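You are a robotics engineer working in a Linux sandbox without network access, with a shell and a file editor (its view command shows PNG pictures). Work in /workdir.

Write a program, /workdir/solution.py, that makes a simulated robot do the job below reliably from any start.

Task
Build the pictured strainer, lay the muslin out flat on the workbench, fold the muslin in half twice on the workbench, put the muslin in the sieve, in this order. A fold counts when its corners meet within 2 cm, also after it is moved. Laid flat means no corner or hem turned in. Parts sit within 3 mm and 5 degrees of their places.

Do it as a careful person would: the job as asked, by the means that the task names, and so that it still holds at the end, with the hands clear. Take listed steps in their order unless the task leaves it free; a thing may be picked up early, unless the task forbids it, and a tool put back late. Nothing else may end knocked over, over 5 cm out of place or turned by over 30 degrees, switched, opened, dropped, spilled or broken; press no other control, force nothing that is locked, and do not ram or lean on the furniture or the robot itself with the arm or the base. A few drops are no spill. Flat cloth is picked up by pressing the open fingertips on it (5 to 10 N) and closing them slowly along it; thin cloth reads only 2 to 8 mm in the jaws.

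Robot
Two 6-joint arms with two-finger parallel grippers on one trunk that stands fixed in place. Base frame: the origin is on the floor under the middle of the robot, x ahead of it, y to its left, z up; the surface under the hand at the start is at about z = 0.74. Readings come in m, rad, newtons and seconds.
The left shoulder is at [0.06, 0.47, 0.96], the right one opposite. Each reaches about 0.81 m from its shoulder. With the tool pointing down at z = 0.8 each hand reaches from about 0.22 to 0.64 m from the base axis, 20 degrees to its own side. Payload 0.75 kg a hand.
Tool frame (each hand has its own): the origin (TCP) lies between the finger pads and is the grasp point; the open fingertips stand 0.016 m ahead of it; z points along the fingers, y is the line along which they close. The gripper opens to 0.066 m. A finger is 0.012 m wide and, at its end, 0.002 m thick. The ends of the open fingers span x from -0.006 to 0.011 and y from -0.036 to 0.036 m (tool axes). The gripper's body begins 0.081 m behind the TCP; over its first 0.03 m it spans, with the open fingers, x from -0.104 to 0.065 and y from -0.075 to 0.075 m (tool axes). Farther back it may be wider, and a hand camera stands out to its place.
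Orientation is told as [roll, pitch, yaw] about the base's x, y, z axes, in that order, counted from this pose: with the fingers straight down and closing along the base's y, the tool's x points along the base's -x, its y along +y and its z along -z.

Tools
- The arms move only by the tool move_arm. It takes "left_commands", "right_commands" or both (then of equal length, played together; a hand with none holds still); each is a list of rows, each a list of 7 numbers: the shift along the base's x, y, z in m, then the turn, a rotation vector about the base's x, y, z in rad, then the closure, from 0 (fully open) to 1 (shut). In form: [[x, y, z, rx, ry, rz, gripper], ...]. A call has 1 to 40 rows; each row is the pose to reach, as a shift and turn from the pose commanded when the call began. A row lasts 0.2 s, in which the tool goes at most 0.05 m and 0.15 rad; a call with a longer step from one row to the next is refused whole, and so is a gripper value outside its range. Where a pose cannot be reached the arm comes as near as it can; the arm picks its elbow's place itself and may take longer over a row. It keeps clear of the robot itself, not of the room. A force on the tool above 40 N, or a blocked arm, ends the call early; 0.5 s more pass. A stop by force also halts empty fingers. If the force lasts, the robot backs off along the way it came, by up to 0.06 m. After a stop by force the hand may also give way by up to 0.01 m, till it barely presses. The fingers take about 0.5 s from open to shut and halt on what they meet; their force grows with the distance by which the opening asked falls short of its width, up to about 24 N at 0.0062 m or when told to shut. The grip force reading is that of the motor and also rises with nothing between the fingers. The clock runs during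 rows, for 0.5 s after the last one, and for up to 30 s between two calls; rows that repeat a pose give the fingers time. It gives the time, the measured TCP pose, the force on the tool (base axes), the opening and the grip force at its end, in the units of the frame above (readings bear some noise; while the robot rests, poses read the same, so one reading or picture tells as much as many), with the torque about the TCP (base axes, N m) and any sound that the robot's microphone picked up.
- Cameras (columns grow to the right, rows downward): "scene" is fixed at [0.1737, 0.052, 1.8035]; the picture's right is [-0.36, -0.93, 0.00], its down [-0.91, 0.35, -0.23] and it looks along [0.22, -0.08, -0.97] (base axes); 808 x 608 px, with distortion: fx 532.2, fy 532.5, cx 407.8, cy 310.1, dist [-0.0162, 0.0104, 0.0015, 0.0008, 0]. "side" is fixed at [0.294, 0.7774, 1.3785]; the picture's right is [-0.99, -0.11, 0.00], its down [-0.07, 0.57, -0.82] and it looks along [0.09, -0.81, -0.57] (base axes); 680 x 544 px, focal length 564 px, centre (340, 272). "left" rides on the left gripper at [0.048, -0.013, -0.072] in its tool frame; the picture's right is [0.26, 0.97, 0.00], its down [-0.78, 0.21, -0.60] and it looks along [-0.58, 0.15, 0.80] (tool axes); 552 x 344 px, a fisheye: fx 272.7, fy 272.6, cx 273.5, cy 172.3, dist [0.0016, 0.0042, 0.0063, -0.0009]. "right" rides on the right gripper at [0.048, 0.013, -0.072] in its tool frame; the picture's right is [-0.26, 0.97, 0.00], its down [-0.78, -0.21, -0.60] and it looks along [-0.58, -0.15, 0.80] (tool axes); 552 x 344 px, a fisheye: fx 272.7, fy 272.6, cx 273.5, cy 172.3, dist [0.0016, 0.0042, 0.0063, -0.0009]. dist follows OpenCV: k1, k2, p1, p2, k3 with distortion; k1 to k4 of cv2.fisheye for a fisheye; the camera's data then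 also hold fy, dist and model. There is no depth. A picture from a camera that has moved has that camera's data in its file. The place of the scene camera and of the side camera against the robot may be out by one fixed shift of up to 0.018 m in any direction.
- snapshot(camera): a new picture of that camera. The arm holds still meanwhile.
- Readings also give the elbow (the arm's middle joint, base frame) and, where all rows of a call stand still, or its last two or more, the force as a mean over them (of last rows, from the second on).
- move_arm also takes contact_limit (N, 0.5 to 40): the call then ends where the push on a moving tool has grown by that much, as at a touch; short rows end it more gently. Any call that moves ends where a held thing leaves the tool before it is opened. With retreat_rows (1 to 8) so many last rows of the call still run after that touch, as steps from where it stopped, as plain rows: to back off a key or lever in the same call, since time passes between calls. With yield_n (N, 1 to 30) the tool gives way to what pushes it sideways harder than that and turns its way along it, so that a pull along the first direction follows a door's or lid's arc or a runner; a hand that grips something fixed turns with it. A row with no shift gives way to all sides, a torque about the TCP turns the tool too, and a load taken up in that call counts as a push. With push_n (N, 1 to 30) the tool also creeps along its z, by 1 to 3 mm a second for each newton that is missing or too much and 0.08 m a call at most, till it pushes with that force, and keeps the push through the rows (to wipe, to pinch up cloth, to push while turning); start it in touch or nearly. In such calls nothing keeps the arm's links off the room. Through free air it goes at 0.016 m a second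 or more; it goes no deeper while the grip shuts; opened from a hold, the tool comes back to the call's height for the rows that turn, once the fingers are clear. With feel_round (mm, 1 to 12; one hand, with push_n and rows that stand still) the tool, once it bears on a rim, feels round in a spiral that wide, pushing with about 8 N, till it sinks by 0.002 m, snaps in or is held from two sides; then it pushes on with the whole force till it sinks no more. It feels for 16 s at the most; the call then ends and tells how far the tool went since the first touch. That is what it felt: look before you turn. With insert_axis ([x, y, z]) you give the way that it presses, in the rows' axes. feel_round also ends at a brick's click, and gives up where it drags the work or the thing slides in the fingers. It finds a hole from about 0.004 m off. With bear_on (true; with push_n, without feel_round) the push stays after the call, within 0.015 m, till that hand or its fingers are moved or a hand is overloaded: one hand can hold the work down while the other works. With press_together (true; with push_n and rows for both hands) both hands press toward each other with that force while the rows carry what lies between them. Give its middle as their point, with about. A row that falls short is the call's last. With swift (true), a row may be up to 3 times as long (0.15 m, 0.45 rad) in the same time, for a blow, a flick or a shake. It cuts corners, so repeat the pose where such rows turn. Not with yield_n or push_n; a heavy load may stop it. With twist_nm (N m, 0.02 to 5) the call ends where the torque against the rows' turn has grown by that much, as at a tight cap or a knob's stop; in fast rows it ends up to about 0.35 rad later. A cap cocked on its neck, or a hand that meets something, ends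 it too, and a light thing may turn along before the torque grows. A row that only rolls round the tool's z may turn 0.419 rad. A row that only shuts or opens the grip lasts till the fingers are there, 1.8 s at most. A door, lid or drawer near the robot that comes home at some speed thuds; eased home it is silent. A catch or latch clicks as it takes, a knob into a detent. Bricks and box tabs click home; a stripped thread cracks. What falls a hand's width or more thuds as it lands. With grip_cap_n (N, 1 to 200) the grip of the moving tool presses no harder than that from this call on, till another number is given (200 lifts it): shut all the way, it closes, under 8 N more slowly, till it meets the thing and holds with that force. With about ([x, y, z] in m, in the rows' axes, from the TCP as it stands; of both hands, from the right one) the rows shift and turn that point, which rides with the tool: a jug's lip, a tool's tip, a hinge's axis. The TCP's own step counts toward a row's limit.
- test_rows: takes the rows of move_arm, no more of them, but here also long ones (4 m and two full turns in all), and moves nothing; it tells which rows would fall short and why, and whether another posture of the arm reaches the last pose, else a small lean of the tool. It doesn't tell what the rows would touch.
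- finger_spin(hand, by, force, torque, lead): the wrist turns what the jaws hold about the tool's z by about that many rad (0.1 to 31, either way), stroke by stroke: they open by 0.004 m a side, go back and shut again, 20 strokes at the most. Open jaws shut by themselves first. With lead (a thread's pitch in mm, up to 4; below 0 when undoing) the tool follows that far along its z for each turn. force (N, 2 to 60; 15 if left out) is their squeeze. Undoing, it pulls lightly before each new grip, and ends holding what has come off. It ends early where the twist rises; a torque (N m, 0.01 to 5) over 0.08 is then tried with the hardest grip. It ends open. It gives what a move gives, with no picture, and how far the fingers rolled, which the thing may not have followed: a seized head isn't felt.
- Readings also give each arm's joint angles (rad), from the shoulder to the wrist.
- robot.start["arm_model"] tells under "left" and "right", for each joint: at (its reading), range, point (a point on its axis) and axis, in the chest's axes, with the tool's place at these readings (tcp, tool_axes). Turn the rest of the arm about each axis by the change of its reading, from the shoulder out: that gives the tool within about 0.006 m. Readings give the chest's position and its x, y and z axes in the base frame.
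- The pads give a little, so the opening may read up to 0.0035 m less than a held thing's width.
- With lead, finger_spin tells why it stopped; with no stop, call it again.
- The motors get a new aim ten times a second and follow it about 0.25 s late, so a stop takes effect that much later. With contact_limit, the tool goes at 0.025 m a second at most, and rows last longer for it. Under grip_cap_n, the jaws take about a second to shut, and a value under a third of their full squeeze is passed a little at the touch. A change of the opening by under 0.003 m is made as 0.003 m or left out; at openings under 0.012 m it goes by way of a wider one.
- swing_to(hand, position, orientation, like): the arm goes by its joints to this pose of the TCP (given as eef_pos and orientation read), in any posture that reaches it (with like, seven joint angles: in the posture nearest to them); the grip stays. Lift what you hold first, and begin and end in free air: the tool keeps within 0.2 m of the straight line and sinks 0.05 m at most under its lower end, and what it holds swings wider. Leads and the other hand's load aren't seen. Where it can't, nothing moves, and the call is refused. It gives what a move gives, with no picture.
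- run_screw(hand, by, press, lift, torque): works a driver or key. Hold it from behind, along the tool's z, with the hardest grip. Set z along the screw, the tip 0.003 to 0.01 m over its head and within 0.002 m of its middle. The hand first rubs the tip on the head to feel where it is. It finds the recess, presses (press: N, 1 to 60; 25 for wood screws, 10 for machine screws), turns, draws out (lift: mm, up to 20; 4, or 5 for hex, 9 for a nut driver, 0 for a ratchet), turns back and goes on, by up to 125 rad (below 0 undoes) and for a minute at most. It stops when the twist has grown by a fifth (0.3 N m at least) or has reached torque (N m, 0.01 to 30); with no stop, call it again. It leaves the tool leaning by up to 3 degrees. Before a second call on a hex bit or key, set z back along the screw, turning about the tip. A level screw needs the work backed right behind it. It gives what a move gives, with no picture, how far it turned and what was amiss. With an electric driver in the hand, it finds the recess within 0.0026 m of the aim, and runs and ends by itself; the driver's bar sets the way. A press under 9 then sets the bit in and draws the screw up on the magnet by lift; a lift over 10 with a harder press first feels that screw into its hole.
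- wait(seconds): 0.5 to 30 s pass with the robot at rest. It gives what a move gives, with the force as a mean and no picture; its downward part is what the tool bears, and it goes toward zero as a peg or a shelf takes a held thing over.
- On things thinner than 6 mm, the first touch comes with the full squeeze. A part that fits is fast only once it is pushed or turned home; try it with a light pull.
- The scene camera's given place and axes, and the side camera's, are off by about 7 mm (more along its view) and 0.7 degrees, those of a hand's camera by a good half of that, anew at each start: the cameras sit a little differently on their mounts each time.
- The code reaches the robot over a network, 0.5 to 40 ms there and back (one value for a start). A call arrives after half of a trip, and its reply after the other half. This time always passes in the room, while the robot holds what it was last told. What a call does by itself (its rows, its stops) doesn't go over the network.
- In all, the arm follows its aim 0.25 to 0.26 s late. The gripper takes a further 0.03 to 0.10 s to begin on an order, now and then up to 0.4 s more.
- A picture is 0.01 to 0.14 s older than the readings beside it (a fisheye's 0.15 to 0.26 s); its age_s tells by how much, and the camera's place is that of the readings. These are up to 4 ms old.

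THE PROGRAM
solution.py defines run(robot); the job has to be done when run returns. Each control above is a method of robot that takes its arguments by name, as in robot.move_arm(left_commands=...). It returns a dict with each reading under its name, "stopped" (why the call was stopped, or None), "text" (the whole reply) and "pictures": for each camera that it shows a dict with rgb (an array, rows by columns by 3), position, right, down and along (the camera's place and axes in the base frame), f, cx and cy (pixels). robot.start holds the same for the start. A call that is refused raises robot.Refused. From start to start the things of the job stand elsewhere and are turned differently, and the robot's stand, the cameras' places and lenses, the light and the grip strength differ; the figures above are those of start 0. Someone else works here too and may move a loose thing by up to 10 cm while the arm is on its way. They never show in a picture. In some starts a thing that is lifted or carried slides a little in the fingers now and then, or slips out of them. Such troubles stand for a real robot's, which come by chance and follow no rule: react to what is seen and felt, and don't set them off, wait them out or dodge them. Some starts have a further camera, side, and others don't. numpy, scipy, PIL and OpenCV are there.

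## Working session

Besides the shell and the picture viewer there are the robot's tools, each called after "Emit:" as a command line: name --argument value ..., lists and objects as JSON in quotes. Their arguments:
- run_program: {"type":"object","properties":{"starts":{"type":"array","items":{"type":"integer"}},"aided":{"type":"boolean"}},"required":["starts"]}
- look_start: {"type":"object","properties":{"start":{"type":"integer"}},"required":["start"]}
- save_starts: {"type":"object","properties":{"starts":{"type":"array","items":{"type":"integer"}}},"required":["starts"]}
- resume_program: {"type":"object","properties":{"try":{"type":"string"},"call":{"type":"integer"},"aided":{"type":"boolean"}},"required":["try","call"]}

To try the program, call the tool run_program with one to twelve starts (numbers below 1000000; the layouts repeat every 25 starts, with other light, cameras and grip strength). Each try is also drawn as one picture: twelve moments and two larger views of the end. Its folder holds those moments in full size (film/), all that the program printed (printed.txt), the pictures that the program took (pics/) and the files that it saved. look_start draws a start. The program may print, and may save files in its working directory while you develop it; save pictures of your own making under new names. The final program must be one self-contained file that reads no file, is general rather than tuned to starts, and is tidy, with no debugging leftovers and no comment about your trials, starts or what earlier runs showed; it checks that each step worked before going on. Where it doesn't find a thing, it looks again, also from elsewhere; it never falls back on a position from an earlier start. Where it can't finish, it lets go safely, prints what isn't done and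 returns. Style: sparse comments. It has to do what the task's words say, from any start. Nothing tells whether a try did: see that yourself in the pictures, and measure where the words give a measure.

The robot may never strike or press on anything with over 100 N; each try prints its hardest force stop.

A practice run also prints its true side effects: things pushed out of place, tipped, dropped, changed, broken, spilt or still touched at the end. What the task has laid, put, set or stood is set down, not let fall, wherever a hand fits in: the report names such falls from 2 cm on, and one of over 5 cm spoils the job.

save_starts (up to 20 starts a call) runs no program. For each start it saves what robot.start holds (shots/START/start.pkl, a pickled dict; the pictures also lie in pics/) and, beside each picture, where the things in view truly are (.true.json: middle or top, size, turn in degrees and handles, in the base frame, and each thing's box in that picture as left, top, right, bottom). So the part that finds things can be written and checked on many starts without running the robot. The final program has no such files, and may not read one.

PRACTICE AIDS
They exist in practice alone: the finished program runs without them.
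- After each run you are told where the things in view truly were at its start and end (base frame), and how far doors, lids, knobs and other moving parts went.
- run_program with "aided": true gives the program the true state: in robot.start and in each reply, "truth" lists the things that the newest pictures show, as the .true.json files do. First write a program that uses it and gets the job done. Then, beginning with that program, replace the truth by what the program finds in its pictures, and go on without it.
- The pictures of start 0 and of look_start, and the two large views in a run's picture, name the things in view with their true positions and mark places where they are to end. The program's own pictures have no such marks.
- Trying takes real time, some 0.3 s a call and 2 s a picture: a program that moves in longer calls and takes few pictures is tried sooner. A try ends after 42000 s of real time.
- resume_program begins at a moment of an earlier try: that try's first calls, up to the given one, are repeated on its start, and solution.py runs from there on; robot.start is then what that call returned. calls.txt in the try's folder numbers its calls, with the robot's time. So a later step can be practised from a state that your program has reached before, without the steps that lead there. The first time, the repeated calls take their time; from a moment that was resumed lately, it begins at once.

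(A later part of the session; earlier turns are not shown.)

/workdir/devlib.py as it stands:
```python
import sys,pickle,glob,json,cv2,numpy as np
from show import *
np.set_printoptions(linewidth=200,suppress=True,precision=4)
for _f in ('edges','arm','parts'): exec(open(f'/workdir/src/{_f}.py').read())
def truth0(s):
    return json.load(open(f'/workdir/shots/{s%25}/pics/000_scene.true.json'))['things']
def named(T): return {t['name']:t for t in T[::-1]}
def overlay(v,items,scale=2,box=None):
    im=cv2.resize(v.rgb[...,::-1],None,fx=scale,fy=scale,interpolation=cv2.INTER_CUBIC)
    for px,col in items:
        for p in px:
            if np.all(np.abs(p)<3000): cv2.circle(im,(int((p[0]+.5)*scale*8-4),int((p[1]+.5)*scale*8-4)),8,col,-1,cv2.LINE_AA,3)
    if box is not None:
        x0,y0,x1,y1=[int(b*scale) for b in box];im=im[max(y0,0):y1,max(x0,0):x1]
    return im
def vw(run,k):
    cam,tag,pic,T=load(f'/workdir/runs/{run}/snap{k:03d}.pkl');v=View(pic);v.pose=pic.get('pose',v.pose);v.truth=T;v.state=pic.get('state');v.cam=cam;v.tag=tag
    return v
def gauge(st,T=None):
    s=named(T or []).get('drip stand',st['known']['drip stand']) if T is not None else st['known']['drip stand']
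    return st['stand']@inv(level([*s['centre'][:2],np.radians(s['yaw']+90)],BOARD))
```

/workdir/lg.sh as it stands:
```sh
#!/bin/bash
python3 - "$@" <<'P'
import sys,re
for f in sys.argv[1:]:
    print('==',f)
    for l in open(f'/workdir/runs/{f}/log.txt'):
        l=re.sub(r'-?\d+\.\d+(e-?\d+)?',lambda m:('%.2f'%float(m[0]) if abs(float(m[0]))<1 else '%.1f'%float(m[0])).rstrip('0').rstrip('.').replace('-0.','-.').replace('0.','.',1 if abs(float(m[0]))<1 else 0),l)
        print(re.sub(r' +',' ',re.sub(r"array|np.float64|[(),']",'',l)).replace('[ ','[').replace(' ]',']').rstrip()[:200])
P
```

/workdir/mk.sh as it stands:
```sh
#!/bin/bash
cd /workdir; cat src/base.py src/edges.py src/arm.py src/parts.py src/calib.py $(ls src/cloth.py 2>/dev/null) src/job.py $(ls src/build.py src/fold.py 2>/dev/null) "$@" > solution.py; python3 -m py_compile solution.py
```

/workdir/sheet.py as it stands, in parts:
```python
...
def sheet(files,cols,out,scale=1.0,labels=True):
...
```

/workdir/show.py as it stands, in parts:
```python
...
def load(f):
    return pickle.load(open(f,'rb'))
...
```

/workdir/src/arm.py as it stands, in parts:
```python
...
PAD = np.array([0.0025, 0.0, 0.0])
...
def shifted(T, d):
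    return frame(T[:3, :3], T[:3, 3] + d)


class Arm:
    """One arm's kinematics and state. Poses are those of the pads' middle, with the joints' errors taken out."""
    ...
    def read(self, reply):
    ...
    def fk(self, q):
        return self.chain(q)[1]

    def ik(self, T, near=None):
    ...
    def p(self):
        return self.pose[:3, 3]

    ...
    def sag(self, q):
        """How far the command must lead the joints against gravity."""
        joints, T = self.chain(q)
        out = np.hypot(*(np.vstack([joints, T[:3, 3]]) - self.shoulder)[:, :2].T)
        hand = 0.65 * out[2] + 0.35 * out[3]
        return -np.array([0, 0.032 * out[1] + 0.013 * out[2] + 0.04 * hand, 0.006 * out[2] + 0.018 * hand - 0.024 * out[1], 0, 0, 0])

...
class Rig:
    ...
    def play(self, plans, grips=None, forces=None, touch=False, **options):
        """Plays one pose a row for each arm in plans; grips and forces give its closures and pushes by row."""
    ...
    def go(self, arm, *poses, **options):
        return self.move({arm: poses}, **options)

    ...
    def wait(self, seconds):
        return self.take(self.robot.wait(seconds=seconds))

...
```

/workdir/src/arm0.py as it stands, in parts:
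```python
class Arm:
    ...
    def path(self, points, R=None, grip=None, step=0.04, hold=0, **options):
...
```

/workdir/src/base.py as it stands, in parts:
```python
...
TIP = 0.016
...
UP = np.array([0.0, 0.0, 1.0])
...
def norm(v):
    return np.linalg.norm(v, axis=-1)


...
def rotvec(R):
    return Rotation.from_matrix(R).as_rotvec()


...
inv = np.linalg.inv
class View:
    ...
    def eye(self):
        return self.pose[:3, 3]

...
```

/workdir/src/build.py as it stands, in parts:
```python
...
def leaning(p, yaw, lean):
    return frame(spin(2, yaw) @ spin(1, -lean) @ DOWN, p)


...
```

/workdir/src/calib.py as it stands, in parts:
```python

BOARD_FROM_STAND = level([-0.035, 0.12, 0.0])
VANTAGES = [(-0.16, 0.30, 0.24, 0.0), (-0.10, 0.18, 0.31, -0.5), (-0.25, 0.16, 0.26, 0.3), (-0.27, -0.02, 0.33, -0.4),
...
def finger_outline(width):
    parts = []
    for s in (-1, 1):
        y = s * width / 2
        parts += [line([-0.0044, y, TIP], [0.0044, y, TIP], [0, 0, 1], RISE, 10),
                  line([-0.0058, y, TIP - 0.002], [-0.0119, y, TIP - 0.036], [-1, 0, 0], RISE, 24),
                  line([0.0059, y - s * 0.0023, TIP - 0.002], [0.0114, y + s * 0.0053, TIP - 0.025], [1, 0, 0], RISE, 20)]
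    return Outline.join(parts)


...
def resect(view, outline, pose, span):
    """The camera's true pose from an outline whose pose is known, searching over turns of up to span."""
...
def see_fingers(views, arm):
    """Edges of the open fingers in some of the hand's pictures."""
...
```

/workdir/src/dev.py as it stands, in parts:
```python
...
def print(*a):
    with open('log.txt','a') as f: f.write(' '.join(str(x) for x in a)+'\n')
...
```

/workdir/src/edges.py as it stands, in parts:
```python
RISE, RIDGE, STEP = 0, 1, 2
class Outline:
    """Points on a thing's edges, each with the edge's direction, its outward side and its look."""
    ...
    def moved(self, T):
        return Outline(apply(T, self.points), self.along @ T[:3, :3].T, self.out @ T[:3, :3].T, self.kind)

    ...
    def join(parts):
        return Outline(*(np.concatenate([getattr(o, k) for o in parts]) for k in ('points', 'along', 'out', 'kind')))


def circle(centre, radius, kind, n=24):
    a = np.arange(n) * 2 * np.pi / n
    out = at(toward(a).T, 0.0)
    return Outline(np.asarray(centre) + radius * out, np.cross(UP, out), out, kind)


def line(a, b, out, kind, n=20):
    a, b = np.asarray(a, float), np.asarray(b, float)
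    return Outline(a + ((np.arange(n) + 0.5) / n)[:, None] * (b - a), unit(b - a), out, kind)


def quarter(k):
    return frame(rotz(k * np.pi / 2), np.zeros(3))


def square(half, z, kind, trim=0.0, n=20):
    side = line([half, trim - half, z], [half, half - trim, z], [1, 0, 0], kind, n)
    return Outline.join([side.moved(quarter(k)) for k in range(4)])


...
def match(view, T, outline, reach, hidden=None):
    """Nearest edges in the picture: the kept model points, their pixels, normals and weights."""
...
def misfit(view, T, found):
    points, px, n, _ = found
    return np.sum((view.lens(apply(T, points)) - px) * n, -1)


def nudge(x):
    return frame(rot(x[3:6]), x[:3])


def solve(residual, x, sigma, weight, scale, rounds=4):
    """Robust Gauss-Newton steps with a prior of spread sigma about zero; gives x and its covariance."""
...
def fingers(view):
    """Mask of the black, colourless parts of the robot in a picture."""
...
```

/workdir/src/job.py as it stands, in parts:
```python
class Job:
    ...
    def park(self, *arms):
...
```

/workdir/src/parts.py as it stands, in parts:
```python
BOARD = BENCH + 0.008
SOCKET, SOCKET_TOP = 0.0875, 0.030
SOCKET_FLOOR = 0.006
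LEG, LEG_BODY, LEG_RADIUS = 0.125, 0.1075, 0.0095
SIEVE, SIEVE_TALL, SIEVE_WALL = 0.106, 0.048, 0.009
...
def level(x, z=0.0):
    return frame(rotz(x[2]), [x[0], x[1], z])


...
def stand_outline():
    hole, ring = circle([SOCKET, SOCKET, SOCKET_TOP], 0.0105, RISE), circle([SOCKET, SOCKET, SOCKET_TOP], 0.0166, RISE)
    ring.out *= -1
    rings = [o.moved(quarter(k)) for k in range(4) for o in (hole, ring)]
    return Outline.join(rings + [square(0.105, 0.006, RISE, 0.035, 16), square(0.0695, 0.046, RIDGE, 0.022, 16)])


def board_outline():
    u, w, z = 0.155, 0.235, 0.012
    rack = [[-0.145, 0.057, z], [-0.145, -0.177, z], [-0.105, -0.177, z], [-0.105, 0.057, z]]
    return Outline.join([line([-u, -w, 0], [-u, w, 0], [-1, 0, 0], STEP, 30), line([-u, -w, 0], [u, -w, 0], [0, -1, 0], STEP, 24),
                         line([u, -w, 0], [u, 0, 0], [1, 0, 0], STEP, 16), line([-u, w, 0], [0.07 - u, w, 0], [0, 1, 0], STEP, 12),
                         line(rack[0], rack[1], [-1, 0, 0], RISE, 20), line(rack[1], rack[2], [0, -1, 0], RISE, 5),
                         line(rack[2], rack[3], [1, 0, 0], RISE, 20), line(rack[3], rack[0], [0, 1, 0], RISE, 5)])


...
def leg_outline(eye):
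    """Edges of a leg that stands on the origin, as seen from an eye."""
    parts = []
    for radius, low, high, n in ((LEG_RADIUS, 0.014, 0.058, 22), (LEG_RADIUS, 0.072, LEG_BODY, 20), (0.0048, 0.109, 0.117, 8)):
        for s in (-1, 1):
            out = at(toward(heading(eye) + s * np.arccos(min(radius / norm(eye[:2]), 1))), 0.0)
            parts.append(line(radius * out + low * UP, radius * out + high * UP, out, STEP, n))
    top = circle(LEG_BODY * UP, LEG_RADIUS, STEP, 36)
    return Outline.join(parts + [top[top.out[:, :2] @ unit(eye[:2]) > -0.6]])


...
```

```bash
cd /workdir; ./lg.sh 011_start0 011_start3 | sed 's/held.*TRUE/T/' | awk '{printf "%s%s", $0, (NR%2? " |" : "\n")}'
```

```text
== 011_start0 |corner 1 -1 right .36 52.2
 leg seen .93 [.89 1 1.2] | leg seen .77 [.58 -.08 -1]
 hover .97 .66 off [-.74 1.7 38.7] T [1. 1.9 38.5] 1 | hover .95 .54 off [1.5 2.9 28.9] T [3. 2.9 29.5] 1
 hover 1 .34 off [-.11 -1.6 21.1] T [3. -.1 26.5] 1 | hover 1 .59 off [.9 -.42 31] T [3. 1.9 33.5] 1
 probe [.58 1.3 20.7] | hover .94 .47 off [-2.3 1.9 28.6] T [0. 3. 33.5] 0
 hover 1 .56 off [-1.5 1.3 31.6] T [2. .9 33.5] 0 | hover .96 .54 off [1.7 -1.7 29.7] T [4. -1.1 31.5] 1
 hover .99 .51 off [.82 1.7 29] T [3. 2.9 31.5] 1 | probe [1.9 .88 20.1]
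 hover .94 .44 off [-.68 -1 23.3] T [2. .9 26.5] 0 | hover .94 .49 off [-1 -.41 27.9] T [2. 1.9 30.5] 0
 hover .97 .59 off [.42 1.7 30.4] T [3. 1.9 32.5] 1 | hover .96 .54 off [.8 -.12 28.1] T [3. -.1 29.5] 1
 probe [-.09 -.09 17.5] | down [3.4 3.7 11.1]
 pressed [3.8 3.7 10.2] [12.7 11.7 18.1] TRUE [4.6 2.2 12.5] 6 |corner 1 1 left .15 88.1
 leg seen .95 [.79 -1.6 .56] | leg seen .9 [.13 -.69 -1.2]
 hover .77 .76 off [2.1 -4.6 59] T [3.4 -4.6 58.5] 3 | hover .81 .79 off [2.2 -1.9 28.7] T [4.6 -1.7 26.5] 0
 hover .85 .54 off [-2.3 1.3 15.6] T [1.6 .4 14.5] 1 | hover .85 .61 off [-2.4 1.1 18.2] T [-.4 -1.5 20.5] 0
 probe [2.2 -2.3 18.7] | down [7.4 -5.4 17.5]
 pressed [2.6 -1.8 11.9] [-.4 .1 17.2] TRUE [3.5 -3.6 22.5] 2 |corner -1 -1 right .06 115.5
 leg seen .94 [1 1.5 1.6] | leg seen .93 [.51 -.55 -.98]
 hover .94 .44 off [-1.6 -2 34.7] T [-1.6 .6 34.5] 1 | hover .96 .46 off [-.87 .1 26.5] T [-.6 1.5 25.5] 0
 hover .93 .46 off [-1.5 .03 25.5] T [-.6 1.5 25.5] 1 | hover .96 .46 off [-.14 .22 28.3] T [1.5 2.5 28.5] 1
 probe [2.1 2.1 21.1] | hover .93 .44 off [.21 -.27 31.1] T [2.5 2.4 31.5] 1
 hover .94 .42 off [.5 .35 26.9] T [.4 1.5 26.5] 1 | probe [.81 .79 20]
 down [1.7 2.1 9.8] | pressed [2.4 2.5 7.4] [-.3 -1.5 16.7] TRUE [.4 1.5 10.5] 3
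corner -1 1 left 0 146.5 | leg seen .78 [1.4 -1.8 1.5]
 leg seen .83 [.14 -1 -.71] | hover .74 .41 off [-3.9 2 39.5] T [-.5 .6 35.5] 1
 hover .76 .46 off [.84 -1.9 28.6] T [4.4 -3.5 24.5] 1 | hover .8 .24 off [1.8 -2.9 25.5] T [3.4 -2.5 22.5] 1
 hover .89 .36 off [-.62 .06 23.1] T [1.5 -.4 22.5] 0 | probe [-.83 .54 13.6]
 down [-1.1 .38 .04] | pressed [-.07 -1 .15] [-11.2 11.1 10.2] TRUE [1.5 -.4 .5] 2
sieve .98 left .13 [0. .1 .04] 0 174.7 | seen .85 [.4 1.9 -3.3] [.27 .13 -.22]
 seen .58 [-3 -.42 .19] [.03 -.04 .27] | width .01
 lifted .01 [.8 0. -7.8] | watch 59 .91 .7 off [1.6 -1.4 47.6] [1.1 -.24 -1.3] TRUE [2. -1.1 187.] 1 0 [.91 .96]
 watch 60 .94 .71 off [1.6 1.9 30.7] [.22 .09 .55] TRUE [0. 1. 170.] 0 1 [.89 .94] | watch 61 .85 .75 off [.85 .54 30.1] [.09 .11 1] TRUE [-0. -1. 167.] 0 1 [.89 .94]
 watch 62 .76 .75 off [-2.6 -.59 24.2] [.29 .46 .13] TRUE [-1. -1. 161.] 0 0 [.89 .93] | watch 63 .72 .61 off [.53 -5.8 8.2] [.38 -.33 1.4] TRUE [2. -1.1 145.] 1 0 [.87 .92]
 watch 64 .7 .6 off [-4 -2 -2.6] [-.57 .41 -.21] TRUE [2.1 2.9 135.] 1 -1 [.85 .91] | watch 65 .7 .6 off [-1.3 -4.6 -2.5] [.79 .59 .77] TRUE [1. 1. 135.] 0 0 [.86 .91]
 end TRUE [1. 1. 135.] 0 0 [.86 .91] |end 204
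== 011_start3 |corner 1 -1 right .6 51.1
 leg seen .83 [2.2 .69 1.6] | leg seen .88 [1.6 .29 -1.6]
 hover .87 .74 off [.56 4.6 35.9] T [-1.5 2.5 38.5] 2 | hover .88 .64 off [.09 .61 27.7] T [-.5 -1.5 28.5] 0
 probe [.49 .45 17.4] | down [2.8 2.4 9.7]
 pressed [.06 -.39 -1.7] [-5.1 -1.6 9.6] TRUE [.5 -.5 -.5] 0 |corner 1 1 left .51 72.1
 leg seen .92 [1.9 -.3 .39] | leg seen .7 [2.3 2.1 -2.6]
 hover .88 .46 off [.51 -2.1 34.8] T [2.5 -1.5 37.5] 0 | hover .89 .4 off [-1.5 .81 24.4] T [.5 1.5 26.5] 0
 hover .9 .39 off [.02 .59 25.3] T [1.5 .5 28.5] 1 | probe [-.46 .65 15.1]
 down [-1 1.3 -3.6] | pressed [-1.1 1.7 -3.6] [15.9 -9.4 -1.1] TRUE [.5 .5 .5] 0
corner -1 -1 right .15 98.4 | leg seen .9 [.58 -.71 3.2]
 leg seen .78 [.82 -.46 4.7] | hover .83 .82 off [-2.1 -.11 30.3] T [.5 .5 28.5] 0
 hover .85 .86 off [-.15 .08 28.2] T [2.5 1.5 26.5] 1 | probe [.89 1.2 23.2]
 hover .89 .81 off [-1.7 -1.8 25.5] T [1.5 .5 26.5] 1 | hover .86 .86 off [.13 .19 29.7] T [2.5 1.5 29.5] 1
 probe [-1.4 -.04 14.1] | down [-.61 -.01 .55]
 pressed [.38 .14 .31] [-2.6 -1.5 13.4] TRUE [.5 -.5 .5] 1 |corner -1 1 left 0 125.8
 leg seen .88 [.82 1 .82] | leg seen .81 [1 1.4 -1.5]
 hover .89 .46 off [-.8 -1.8 36] T [.5 -2.5 35.5] 1 | hover .59 .54 off [-1.8 1.2 23.1] T [.5 -.5 26.5] 1
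 hover .78 .36 off [-2.2 1.9 28.1] T [.5 1.5 29.5] 4 | hover .82 .54 off [4.4 -1.8 29.6] T [6.5 -2.5 29.5] 1
 probe [2.1 -.83 21.9] | hover .87 .42 off [-.12 .34 28.3] T [2.5 -1.5 28.5] 0
 probe [.57 -1.2 20.2] | hover .81 .41 off [-1.5 -.27 29.2] T [1.5 -1.5 30.5] 1
 hover .8 .44 off [-.53 -.91 28] T [.5 -1.5 28.5] 1 | hover .8 .46 off [-1.6 -.95 27.1] T [.5 -1.5 27.5] 1
 hover .81 .44 off [-1 -.92 26.8] T [.5 -1.5 26.5] 0 | probe [-.79 .7 12.3]
 down [-.37 .44 -.04] | pressed [-.12 .32 -.28] [-11.9 10.8 8.4] TRUE [.5 .5 .5] 1
sieve .75 left .32 [0. .1 .04] 0 162.7 | seen .99 [5 10 -.72] [-.02 .05 -.12]
 seen .72 [.74 -.12 .23] [.08 -.13 -.12] | width .01
 lifted .01 [.3 .1 -7.6] | watch 51 .84 .75 off [-3 2 41.7] [1.2 .49 -1.1] TRUE [-3. 0. 185.] 1 0 [.91 .96]
 watch 52 .76 .72 off [-.83 .49 34.9] [-.28 -1.3 .13] TRUE [0. -2. 172.] 1 1 [.9 .94] | watch 53 .78 .71 off [-3.3 -1.1 28.6] [-.09 -.37 -.3] TRUE [1. -3. 167.] 0 1 [.89 .94]
 watch 54 .67 .74 off [-2.8 -.87 24.7] [-.07 .33 .01] TRUE [5. -2. 164.] 0 1 [.89 .94] | watch 55 .69 .75 off [-.17 -3.4 16.1] [-.69 -.11 -.21] TRUE [8. -2. 156.] 0 1 [.88 .93]
 watch 56 .76 .74 off [-3.3 -1.4 24.6] [.19 1.1 .1] TRUE [6. -1. 167.] 1 1 [.89 .94] | watch 57 .68 .79 off [-3.4 -2.1 19.1] [.47 .89 -.07] TRUE [9. 0. 161.] 1 1 [.88 .93]
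 watch 58 .73 .74 off [.81 -.8 27.5] [-.38 -.35 -.11] TRUE [13. 3. 168.] 1 1 [.89 .94] | watch 59 .67 .77 off [3 -4.1 16.7] [.12 -.11 1.6] TRUE [14. 3. 155.] 0 1 [.88 .93]
 watch 60 .82 .74 off [1.2 .74 31.4] [-.24 .64 -.13] TRUE [13. 5. 171.] 1 2 [.89 .94] | watch 61 .76 .71 off [-2 -.63 26.5] [-.08 .43 -.12] TRUE [10. 3. 165.] 1 1 [.89 .94]
 watch 62 .84 .75 off [1.9 -2.8 26.4] [.23 .71 .31] TRUE [12. 4. 164.] 1 2 [.89 .94] | watch 63 .81 .75 off [-.09 -.39 24.6] [.43 .34 .5] TRUE [10. 6. 161.] 1 1 [.88 .94]
 watch 64 .64 .77 off [-2.6 -5.1 17.4] [.15 .34 1] TRUE [10. 5. 155.] 0 1 [.88 .93] | watch 65 .69 .73 off [-2.9 .19 31] [-.81 .95 1.3] TRUE [9. 5. 169.] 1 1 [.89 .94]
 watch 66 .84 .73 off [2.5 -1.7 28.3] [.44 .74 -1.7] TRUE [13. 2. 166.] 1 -1 [.89 .94] | watch 67 .86 .74 off [-1.1 -.89 27.5] [.08 -.02 -.51] TRUE [8. 5. 164.] 1 1 [.89 .94]
 watch 68 .79 .75 off [-.85 .32 24.4] [-.04 -.15 .19] TRUE [8. 7. 161.] 1 1 [.88 .94] | watch 69 .58 .79 off [1.1 -4.5 18.8] [-1 .16 1.2] TRUE [12. 4. 157.] 1 1 [.88 .93]
 watch 70 .74 .72 off [-1.4 -4.2 28.3] [.09 .79 .52] TRUE [10. 5. 168.] 1 1 [.89 .94] | watch 71 .62 .77 off [-3.6 -1.6 23.4] [.59 1.1 .7] TRUE [12. 10. 165.] 0 0 [.89 .94]
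 watch 72 .81 .74 off [2.1 -2 30.4] [-.19 .54 .01] TRUE [16. 12. 168.] 1 0 [.89 .94] | watch 73 .79 .78 off [-2.1 -1.8 28.4] [-.27 .19 -.2] TRUE [11. 13. 163.] 2 0 [.88 .94]
 watch 74 .74 .75 off [2.2 -1.4 22] [-2 1.3 -.1] TRUE [14. 12. 158.] 3 0 [.88 .94] | watch 75 .54 .8 off [1.9 .71 14.7] [.5 -1.1 1.1] TRUE [14. 13. 155.] 0 0 [.88 .93]
 watch 76 .54 .69 off [1.5 -8.4 -3.5] [1.7 .88 .13] TRUE [13. 6. 155.] 0 -1 [.88 .93] | end TRUE [13. 6. 155.] 0 -1 [.88 .93]
end 214.7 |
```

```bash
cd /workdir; cat > src/exp6.py <<'E'


def run(robot):
    job=Job(robot);rig=job.rig;job.park();A=rig.right
    rng=np.random.default_rng(0);out=[]
    def lead(): return A.ik(shifted(A.aim,A.aim[:3,:3]@PAD),A.q)-A.q-A.sag(A.q)
    def rec(tag,T,q0,d0): out.append((tag,(A.p-T[:3,3]),A.ik(T,A.q)-A.q,A.ik(T,A.q)-q0,d0,A.drag.copy(),lead(),A.bias.copy(),A.stiction.copy()))
    P=leaning(np.array([0.5,-0.2,0.9]),0.5,0.3)
    rig.go(A,P)
    for tag,kw in (('direct',dict(step=0.01)),('slow',dict(step=0.001))):
        for k in range(12):
            T=shifted(P,rng.uniform(-1,1,3)*0.003);q0,d0=A.q,A.drag.copy()
            rig.go(A,T,**kw);rec(tag,T,q0,d0)
            if k%4==0:
                q0=A.q;rig.wait(1.5);rec('wait',T,q0,d0)
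    for k in range(14):
        T=shifted(P,rng.uniform(-1,1,3)*0.003);q0,d0=A.q,A.drag.copy()
        q=A.ik(T,A.q);b=A.ik(shifted(T,0.01*UP),A.q)-q;b=np.where(np.abs(b)<0.008,0.008,b)
        rig.play({A:[A.fk(q+b*t) for t in (1,1,0.6,0.3,0.1,0)]});rec('again',T,q0,d0)
    pickle.dump(out,open('hy.pkl','wb'))
E
./mk.sh src/dev.py src/exp6.py; cat > t8.py <<'E'
from devlib import *
for f in sys.argv[1:]:
    out=load(f'runs/{f}/hy.pkl')
    for tag in dict.fromkeys(o[0] for o in out):
        O=[o for o in out if o[0]==tag]
        print(f,tag,'xyz rms',np.sqrt(np.mean([o[1]**2 for o in O],0)*1e6).round(1),'joint',np.sqrt(np.mean([o[2]**2 for o in O],0)*1e6).round(1),'stic',(O[-1][8]*1e3).round(1))
        for j in (1,2,4):
            print('   ',j,' '.join(f"{o[3][j]*1e3:.0f}>{(o[3][j]-o[2][j])*1e3:.0f}{'r' if o[4][j]*o[5][j]<0 else ''}:{o[6][j]*1e3:.0f}" for o in O))
E
```

```text
(no output)
```

Emit:
run_program --starts '[3]' --aided true

```text
start 3: the program ran to its end; ended at 70 s after 47 calls; force stops 0; side effects: none; picture: runs/012_start3/film.png
truly, at the start (base frame, m): bamboo leg middle [0.389, 0.159, 0.81], turned 90.0 degrees; bamboo leg middle [0.389, 0.099, 0.81], turned 90.0 degrees; bamboo leg middle [0.39, 0.039, 0.81], turned 90.0 degrees; bamboo leg middle [0.39, -0.021, 0.81], turned 90.0 degrees; sieve middle [0.617, 0.281, 0.772], turned -86.0 degrees; muslin middle [0.439, -0.291, 0.76], its own corners [[0.523, -0.286, 0.746], [0.464, -0.236, 0.741], [0.362, -0.235, 0.741], [0.435, -0.39, 0.741]], 22% lying open; workbench top [0.66, -0.255, 0.74], turned 90.0 degrees; sieve top [0.617, 0.281, 0.772], turned 94.0 degrees; parts board middle [0.514, 0.13, 0.75], turned -90.0 degrees; drip stand middle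 [0.55, 0.01, 0.771], turned -90.0 degrees; basket middle [0.442, -0.626, 0.765], turned -90.0 degrees
truly, at the end (base frame, m): bamboo leg middle [0.389, 0.159, 0.81], turned 90.0 degrees; bamboo leg middle [0.389, 0.099, 0.81], turned 90.0 degrees; bamboo leg middle [0.39, 0.039, 0.81], turned 90.0 degrees; bamboo leg middle [0.39, -0.021, 0.81], turned 90.0 degrees; sieve middle [0.617, 0.281, 0.772], turned -86.0 degrees; muslin middle [0.439, -0.291, 0.76], its own corners [[0.523, -0.286, 0.746], [0.464, -0.236, 0.741], [0.362, -0.235, 0.741], [0.435, -0.39, 0.741]], 22% lying open; workbench top [0.66, -0.255, 0.74], turned 90.0 degrees; sieve top [0.617, 0.281, 0.772], turned 94.0 degrees; drip stand middle [0.55, 0.01, 0.771], turned -90.0 degrees; parts board middle [0.514, 0.13, 0.75], turned -90.0 degrees; leaflet middle [0.856, 0.054, 0.873], turned -90.0 degrees; folded yellow t-shirt middle [0.521, 0.581, 0.769], turned -89.0 degrees
```

```bash
cd /workdir; python3 t8.py $(ls runs | tail -1)
```

```text
012_start3 direct xyz rms [0.9 0.7 1.1] joint [1.9 2.1 3.3 3.7 4.1 5.2] stic [ 3.1 19.4  6.9  1.7  1.6  1.4]
    1 5>3:25 -10>-8r:-13 9>7r:28 13>11:29 -12>-9r:-14 -4>-3:-15 0>-1:-14 -4>-4:-14 3>7r:25 7>7:25 -4>-4r:-13 1>1r:26
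    2 2>2r:8 1>3:5 -13>-10r:-9 -8>-5:-11 6>-0r:12 12>7:17 14>15:15 -6>-10r:-3 -7>-6:-5 -13>-13:-4 17>22r:9 -9>-10r:-4
    4 -9>-9:-4 12>13r:3 -2>-4r:-2 -3>-3:-2 6>9r:1 -10>-1r:-11 -19>-11:-14 2>2r:-3 8>4:1 4>5:1 -14>-16r:-4 6>10r:-3
012_start3 wait xyz rms [0.6 0.7 1.1] joint [2.1 2.7 3.4 2.9 4.5 5.9] stic [ 1.7 18.1  6.6  1.7  1.8  3.2]
    1 1>0:25 -4>-1r:-14 -4>-0r:25 2>-0r:-11 -2>0r:-14 3>0r:-10
    2 1>-0r:9 6>-0r:12 -1>-0:-5 -1>0:-5 4>0r:13 -3>-0r:6
    4 0>-0:-4 -3>3r:-2 4>-0:2 2>1:-0 -4>-0r:-8 7>0r:-0
012_start3 slow xyz rms [0.5 0.7 1. ] joint [1.5 2.1 2.2 3.3 2.9 4.8] stic [ 3.3 18.6  6.5  1.7  2.   3.8]
    1 -5>-7r:-11 2>3r:23 -1>1:22 -0>-0:22 -8>-6r:-14 6>7r:22 -10>-11r:-12 12>8r:26 -3>-6r:-10 2>3r:24 2>-0:26 -7>-4r:-12
    2 -5>-3:-5 12>11r:11 -1>-3r:-3 -6>-5:-5 8>4r:13 5>7:11 4>6:8 -12>-13r:-7 12>15r:5 -14>-16r:-5 4>2r:7 5>3:9
    4 7>4:0 -12>-12r:-3 2>5r:-3 3>3:-1 -1>3r:-8 -14>-15:-7 3>2r:0 -0>3:-3 -7>-14r:-0 19>20r:-1 -5>-5r:-4 6>5r:0
012_start3 again xyz rms [0.5 0.7 0.3] joint [1.6 1.6 3.1 1.7 3.8 4.3] stic [ 3.1 17.9  6.5  1.7  3.7  3.8]
    1 9>11r:24 -9>-8:24 8>10:22 -8>-12:27 5>5:26 2>2:26 14>17:23 -11>-13:26 -9>-9:26 11>12:25 3>2:26 -13>-12:25 -4>-4:25 5>5:25
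    2 -8>-11:11 4>4:11 -9>-12:14 14>21:6 -8>-6:6 -5>-5:6 -8>-14:13 -1>1:10 18>20:9 -5>-8:12 -4>-3:10 7>6:11 12>14:9 4>5:8
    4 -1>3r:-8 2>2:-7 0>4:-11 -8>-15:-3 7>3:-4 5>2:-2 -4>5:-10 7>8:-7 -10>-9:-9 -9>-7:-10 2>-1:-7 8>9:-8 -9>-9:-9 -10>-14:-5
```

```bash
cd /workdir; cat > t14.py <<'E'
from devlib import *
for s in (1,19):
    st=load(f'shots/{s}/start.pkl');A=Arm('right',st);out=load(f'runs/007_start{s}/hy.pkl');D=[];P=[];Q=[];C=[]
    for tag,pose,aim,q,F in out:
        q=np.array(q)[[0,1,3,4,5,6]];T=A.fk(q);T=shifted(T,-T[:3,:3]@PAD)
        D.append(np.r_[(T-pose)[:3,3],rotvec(T[:3,:3]@pose[:3,:3].T)]*1000);Q.append(q);C.append(A.ik(shifted(aim,aim[:3,:3]@PAD),q));P.append(A.ik(shifted(pose,pose[:3,:3]@PAD),q))
    D=np.array(D);print(D.mean(0),D.std(0));Q=np.array(Q);C=np.array(C);P=np.array(P)
    for j in range(6): print(j,((C-Q)[:33,j]*1000).round().astype(int).tolist());print(' p',((C-P)[:33,j]*1000).round().astype(int).tolist()) if j in(2,4) else 0
E
python3 t14.py
```

```text
[ 0.3865  0.0891 -0.2815 -0.6843  0.5902  0.9291] [0.2247 0.2487 0.3005 0.7653 0.8998 1.1574]
0 [4, 4, 3, 3, 3, 3, 3, 3, 3, 3, 3, 3, 3, 3, 3, 3, 3, 2, 2, 2, 2, 2, 2, 2, 1, 2, 2, 2, 2, 2, 2, 2, 3]
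1 [-2, -6, -4, -6, -4, -3, -7, -9, -7, -13, -18, -23, -29, -34, -38, -43, -46, -33, -21, -9, -8, -8, -9, -9, -5, -19, -32, -45, -45, -47, -45, -43, -44]
2 [-14, -3, 5, 5, 7, 4, 9, 10, 7, 1, -5, -8, -9, -9, -9, -8, -8, -14, -14, -12, -7, -5, -5, -4, -9, 3, 7, 2, 4, 7, 7, 3, 6]
 p [-15, -5, 3, 2, 3, 2, 6, 9, 5, 1, -7, -9, -11, -11, -10, -10, -10, -18, -17, -15, -7, -8, -7, -6, -12, 2, 4, 1, 3, 4, 5, 3, 4]
3 [0, 0, 0, 0, 0, 0, 0, 0, 0, 0, 0, 0, 0, 0, 0, 0, 0, 0, 0, 0, 0, 0, 0, 0, 0, 0, 0, 0, 0, 0, 0, 0, 0]
4 [-7, -12, -11, -9, -11, -9, -9, -10, -9, -1, 2, 2, 3, 2, 2, 1, 0, 2, 2, 1, -2, -3, -2, -2, -1, -8, -9, -7, -6, -8, -8, -7, -7]
 p [-8, -11, -9, -6, -8, -7, -7, -9, -8, -2, 2, 2, 3, 2, 2, 2, 1, 4, 4, 4, -2, -1, -1, -2, 1, -8, -7, -5, -6, -6, -8, -7, -7]
5 [-2, -2, -2, -2, -2, -2, 0, 0, 0, 0, 0, 0, 0, 0, 0, 0, 2, 3, 3, 3, 3, 3, 3, 3, 2, 3, 3, 3, 3, 3, 3, 3, 4]
[ 0.3404  0.2323 -0.5713 -0.2104  0.2405  0.7209] [0.2766 0.2782 0.3051 0.8679 0.9678 1.0334]
0 [3, 3, 3, 3, 1, 1, 1, 1, 1, 1, 1, 1, 1, 1, 3, 3, 3, 2, 2, 0, 0, 0, 0, 0, -1, 0, 0, 0, 0, 2, 2, 2, 3]
1 [-2, -2, -4, -2, -2, -1, -6, -7, -4, -9, -15, -20, -25, -30, -35, -39, -42, -30, -17, -7, -7, -5, -6, -4, -3, -18, -30, -41, -42, -39, -40, -41, -42]
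2 [-14, -5, -1, -5, 0, -1, 3, 6, 4, -3, -9, -8, -12, -14, -12, -12, -12, -12, -10, -12, -12, -14, -9, -13, -14, 3, 2, 0, 2, 0, 4, 1, 4]
 p [-17, -6, -3, -5, 1, -3, 4, 5, 3, -4, -12, -11, -13, -16, -11, -14, -15, -14, -12, -14, -14, -15, -12, -15, -14, 0, 0, 0, -1, -1, 1, -1, 2]
3 [-3, -3, -3, -3, -3, -3, -3, -3, -3, -3, -2, -2, -2, -2, -2, -2, -2, -2, -2, -2, -2, -2, -2, -2, -2, -2, -2, -2, -2, -2, -2, -2, -2]
4 [-1, 1, -1, 1, -3, -1, -2, -4, -4, 3, 6, 6, 8, 8, 8, 6, 8, 5, 4, 7, 9, 6, 3, 5, 4, -4, -4, -4, -1, -3, -5, -2, -3]
 p [-1, -1, -1, 2, -5, -3, -4, -5, -5, 2, 7, 6, 7, 10, 6, 6, 8, 5, 5, 7, 9, 6, 4, 5, 5, -3, -4, -5, -2, -5, -4, -3, -4]
5 [-2, 2, 2, 2, 2, 2, 2, 2, 2, 2, 2, 2, 2, 2, 2, 2, 2, 1, 1, 1, 1, 1, 1, 1, 2, 3, 3, 3, 3, 3, 3, 4, 5]
```

```bash
cd /workdir; cat > t15.py <<'E'
from devlib import *
exec(open('src/calib.py').read())
def smodel(d):
    s,ri,ro,zs,ph,pz,rh,rz=d[:8];parts=[]
    for k in range(4):
        parts+=[circle([s,s,zs],ri,RISE).moved(quarter(k))]
        c=circle([s,s,zs],ro,RISE);c.out*=-1;parts.append(c.moved(quarter(k)))
    parts+=[square(ph,pz,RISE,0.035,16),square(rh,rz,RIDGE,0.022,16)]
    bu,bw,hu,hw,ru,rw,rhu,rhw,rrz=d[8:17]
    u0,u1,w0,w1=bu-hu,bu+hu,bw-hw,bw+hw
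    parts+=[line([u0,w0,0],[u0,w1,0],[-1,0,0],STEP,30),line([u0,w0,0],[u1,w0,0],[0,-1,0],STEP,24),line([u1,w0,0],[u1,w0+.22,0],[1,0,0],STEP,16),line([u0,w1,0],[u0+.07,w1,0],[0,1,0],STEP,12)]
    u0,u1,w0,w1=ru-rhu,ru+rhu,rw-rhw,rw+rhw
    parts+=[line([u0,w0,rrz],[u0,w1,rrz],[-1,0,0],RISE,20),line([u0,w0,rrz],[u1,w0,rrz],[0,-1,0],RISE,5),line([u1,w0,rrz],[u1,w1,rrz],[1,0,0],RISE,20),line([u0,w1,rrz],[u1,w1,rrz],[0,1,0],RISE,5)]
    return Outline.join(parts)
def fmodel(d,w=.066):
    xa,xb,k2,k3,m,th,zt=d[17:24];parts=[]
    for s in(-1,1):
        y=s*w/2;L=.036;Z=TIP+zt
        parts+=[line([xa+.001,y,Z],[xb-.001,y,Z],[0,0,1],RISE,10),line([xa-k2*.002,y,Z-.002],[xa-k2*L,y,Z-L],[-1,0,0],RISE,24),
         line([xb+k3*.002,y+s*(th+m*.002),Z-.002],[xb+k3*.025,y+s*(th+m*.025),Z-.025],[1,0,0],RISE,20)]
    return Outline.join(parts)
d=np.array([.0875,.0105,.0166,.03,.105,.006,.0695,.046,-.035,.12,.155,.235,-.16,.06,.02,.117,.012,-.0054,.0054,.18,.24,.33,-.003,0])
sd=np.r_[[.003]*17,.003,.003,.1,.1,.1,.002,.003];d0=d.copy()
runs=[]
if not os.path.exists('big.pkl') if (os:=__import__('os')) else 0:
  for run in('008_start0','008_start2','008_start3','008_start7','006_start0','006_start10','006_start12'):
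    s=int(run.split('start')[1]);T=named(truth0(s));S0=np.array([*T['drip stand']['centre'][:2],np.radians(T['drip stand']['yaw']+90)]);V=[]
    st=load(f'shots/{s}/start.pkl');arms={n:Arm(n,st) for n in('left','right')}
    if run[:3]=='006':
        out,_=load(f'runs/{run}/cal.pkl');items=[(n,k,arms[n].ik(shifted(p,p[:3,:3]@PAD),np.array(q)[[0,1,3,4,5,6]]*[-arms[n].side,1,1,-arms[n].side,1,-arms[n].side])) for n,k,p,a,q,F,Tq in out]
    else: items=[(v.cam,k,v.state[v.cam]['q']) for k in range(2,18) for v in [vw(run,k)]]
    for n,k,q in items:
        v=vw(run,k);A=arms[n];v.pose=A.fk(q)@A.nominal;M=smodel(d);Tc=resect(v,M,level(S0,BOARD),.16)
        f=match(v,Tc,M,1.5,fingers(v));g=np.abs(misfit(v,Tc,f))<1;f=tuple(a[g] for a in f)
        if len(f[0])>170: V.append((n,q,v,f,np.array([np.argmin(norm(M.points-p)) for p in f[0]])))
    F=[]
    for n in arms:
        A=arms[n];A.width=.066;M=finger_outline(.066)
        for v,f in see_fingers([x[2] for x in V if x[0]==n][::2][:4],A): F.append((n,v,f,np.array([np.argmin(norm(M.points-p)) for p in f[0]])))
    for x in V: 
        for a in('rgb','log','slopes'): x[2].__dict__.pop(a,None)
    runs.append([run,S0,arms,V,F,np.zeros(27)])
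  pickle.dump(runs,open('big.pkl','wb'))
runs=load('big.pkl')
sx=np.r_[np.tile([0.012]*3+[0.04]*3+[0.003,0.003,0.004]+[0.006]*3,2),.0004,.0004,.005]
def res(r,x,P,Q):
    run,S0,arms,V,F,_=r;S=level(S0+x[24:],BOARD);o=[]
    own=lambda n:x[:12] if n=='left' else x[12:24]
    for n,q,v,f,i in V: o.append(misfit(v,inv(arms[n].fk(q+own(n)[:6])@arms[n].nominal@nudge(own(n)[6:]))@S,(P[i],*f[1:]))*np.sqrt(f[3]/12))
    for n,v,f,i in F: o.append(misfit(v,inv(arms[n].nominal@nudge(own(n)[6:])),(Q[i],*f[1:]))*np.sqrt(f[3]/12))
    return np.concatenate(o)
for it in range(4):
    P,Q=smodel(d).points,fmodel(d).points;Ds=[(smodel(d+e).points,fmodel(d+e).points) for e in np.eye(len(d))*1e-6]
    H=np.diag(1/sd**2);g=(d-d0)/sd**2;keep=[]
    for r in runs:
        x=r[5];e=res(r,x,P,Q);w=1/(1+(e/(5 if it<1 else .5))**2)
        A=np.stack([(res(r,x+k,P,Q)-e)/1e-6 for k in np.eye(27)*1e-6],-1);B=np.stack([(res(r,x,*k)-e)/1e-6 for k in Ds],-1)
        Haa=A.T@(A*w[:,None])+np.diag(1/sx**2);Hab=A.T@(B*w[:,None]);ga=A.T@(w*e)+x/sx**2
        H+=B.T@(B*w[:,None])-Hab.T@np.linalg.solve(Haa,Hab);g+=B.T@(w*e)-Hab.T@np.linalg.solve(Haa,ga);keep.append((Haa,Hab,ga,e.std()))
    dd=-np.linalg.solve(H,g);d=d+dd
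    for r,(Haa,Hab,ga,_) in zip(runs,keep): r[5]=r[5]-np.linalg.solve(Haa,ga+Hab@dd)
print((d*1000).round(1));print((np.sqrt(np.diag(inv(H)))*1000).round(1));print([round(k[3]*12**.5,2) for k in keep])
for r in runs: print(r[0],*[(np.degrees(r[5][o:o+6]).round(1),(r[5][o+6:o+12]*1000).round(1)) for o in(0,12)],r[5][24:]*1000)
E
time python3 t15.py | sed 's/array//g; s/  */ /g'
```

```text
[ 88.6 10.5 16.8 29.2 106.4 4.4 70.3 46.3 -35.2 120.6 156.2 236.7 -161.8 60.7 20.1 118.2 10. -2.9 7.7 179.7 230.8 362. -2.3 -3. ]
[ 0.1 0.1 0.1 0.2 0.1 0.3 0.1 0.3 0.2 0.2 0.2 0.3 0.2 0.4 0.1 0.3 0.5 0.2 0.3 5.7 15.1 52.6 1. 0.3]
[np.float64(0.6), np.float64(0.61), np.float64(0.7), np.float64(0.6), np.float64(0.78), np.float64(0.81), np.float64(0.59)]
008_start0 (([ 1.2, -0.3, 0.5, -2.3, 1.1, 0.4]), ([ 4.1, -0.1, 1.7, 6.9, 12.5, -1.8])) (([-0.4, 0.1, -0.2, 0.4, 1.3, -1.2]), ([-0.1, 6.3, 0.4, -0.5, 4.1, 10.6])) [-0.9725 -0.0375 7.5082]
008_start2 (([ 0.7, -0.1, -0.2, -1.4, 1.7, -1.8]), ([-1.4, 0.1, -0.1, -0.2, 1.2, -8. ])) (([ 0.2, 0. , 0.1, 0.1, -0.6, -2.1]), ([-0.9, 1.3, -1.6, -6.4, -0.1, 6.3])) [-1.1537 0.6905 0.5176]
008_start3 (([ 0.1, -0.2, -0.1, 0.9, 1.9, 1. ]), ([ 3.4, 5.9, 1.2, -1. , -6.8, -8.5])) (([ 2.5, 0.1, 0.1, -6.2, -1.4, -3.6]), ([-0.6, 2.4, -3.6, -8.3, 3. , 10.8])) [-1.0628 0.682 13.75 ]
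008_start7 (([ 0.6, -0.4, 0.3, -1.4, -0.2, -3.7]), ([ 0.9, -1.8, 4.3, 9.3, 1.4, -9. ])) (([ 1.4, -0.1, -0.2, -2.2, -1.7, 2.4]), ([-2.4, 1.9, 1.6, -1.5, 3.8, 5.4])) [ 0.7941 0.7063 11.0507]
006_start0 (([ 1.2, -0.1, 0.4, -2.3, 1.2, -0.1]), ([ 4.4, -0.1, 1. , 3.3, 10. , -2.8])) (([-0.4, 0. , 0. , 0.4, 1.1, -1.3]), ([ 0.2, 6.7, -0.1, 2.3, 1.1, 8.8])) [-1.8184 0.1077 12.4813]
006_start10 (([ 1. , -0.6, 0.6, -3.7, -1.5, -1. ]), ([-1.1, -1.5, -2. , -4.7, 0. , -6.6])) (([-1.1, -0.9, 1.4, 3.8, -1.7, -2. ]), ([ 1.8, 5.1, -5.3, -1.5, -4.2, 8.8])) [ 1.9193 -1.2047 -0.0253]
006_start12 (([-0.2, 0.4, -0.7, 0.7, 1.6, -0.3]), ([-2.3, -0.3, -4.6, 0.3, 7.1, -2.4])) (([-0.4, 0.2, -0.7, 0.8, 1.9, -4.1]), ([-1.5, -0.9, -5.3, -0.7, 2.9, 4.1])) [-0.8852 -0.033 -5.3576]
real	1m37.691s
user	1m35.021s
sys	0m3.231s
```

```bash
cd /workdir; python3 - <<'E'
s=open('src/parts.py').read()
s=s.replace("SOCKET, SOCKET_TOP = 0.0875, 0.030","SOCKET, SOCKET_TOP = 0.0884, 0.0293")
s=s.replace("LEG, LEG_BODY, LEG_RADIUS = 0.125, 0.1075, 0.0095","LEG, LEG_BODY, LEG_RADIUS = 0.125, 0.105, 0.01")
s=s.replace("0.0166, RISE","0.0168, RISE").replace("square(0.105, 0.006, RISE, 0.035, 16), square(0.0695, 0.046, RIDGE","square(0.1061, 0.0046, RISE, 0.035, 16), square(0.0702, 0.0463, RIDGE")
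s=s.replace("u, w, z = 0.155, 0.235, 0.012","u, w, z = 0.156, 0.2365, 0.0102")
s=s.replace("rack = [[-0.145, 0.057, z], [-0.145, -0.177, z], [-0.105, -0.177, z], [-0.105, 0.057, z]]","rack = [[-0.1465, 0.058, z], [-0.1465, -0.178, z], [-0.1065, -0.178, z], [-0.1065, 0.058, z]]")
s=s.replace("(0.0048, 0.109, 0.117, 8)","(0.005, 0.107, 0.116, 8)")
open('src/parts.py','w').write(s)
s=open('src/calib.py').read()
old=s[s.index("        y = s * width / 2"):s.index("    return Outline.join(parts)")]
new='''        y, z = s * width / 2, TIP - 0.003
        parts += [line([-0.0019, y, z], [0.0067, y, z], [0, 0, 1], RISE, 10),
                  line([-0.0033, y, z - 0.002], [-0.0094, y, z - 0.036], [-1, 0, 0], RISE, 24),
                  line([0.0082, y - s * 0.0016, z - 0.002], [0.0135, y + s * 0.0067, z - 0.025], [1, 0, 0], RISE, 20)]
'''
s=s.replace(old,new).replace("level([-0.035, 0.12, 0.0])","level([-0.035, 0.1205, 0.0])")
open('src/calib.py','w').write(s)
E
python3 - <<'E'
from devlib import *
ims=[];lab=[]
for run,k in(('011_start0',61),('011_start0',65),('011_start3',52),('011_start3',75)):
    v=vw(run,k);t=[t for t in v.truth if t['name']=='sieve' and 'centre' in t][0];st=load(f'runs/{run}/state.pkl')
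    ims.append(overlay(v,[],2.2,(100,0,420,220)))
sheet(ims,2,'v/a.png',1,False)
E
```

```text
(no output)
```

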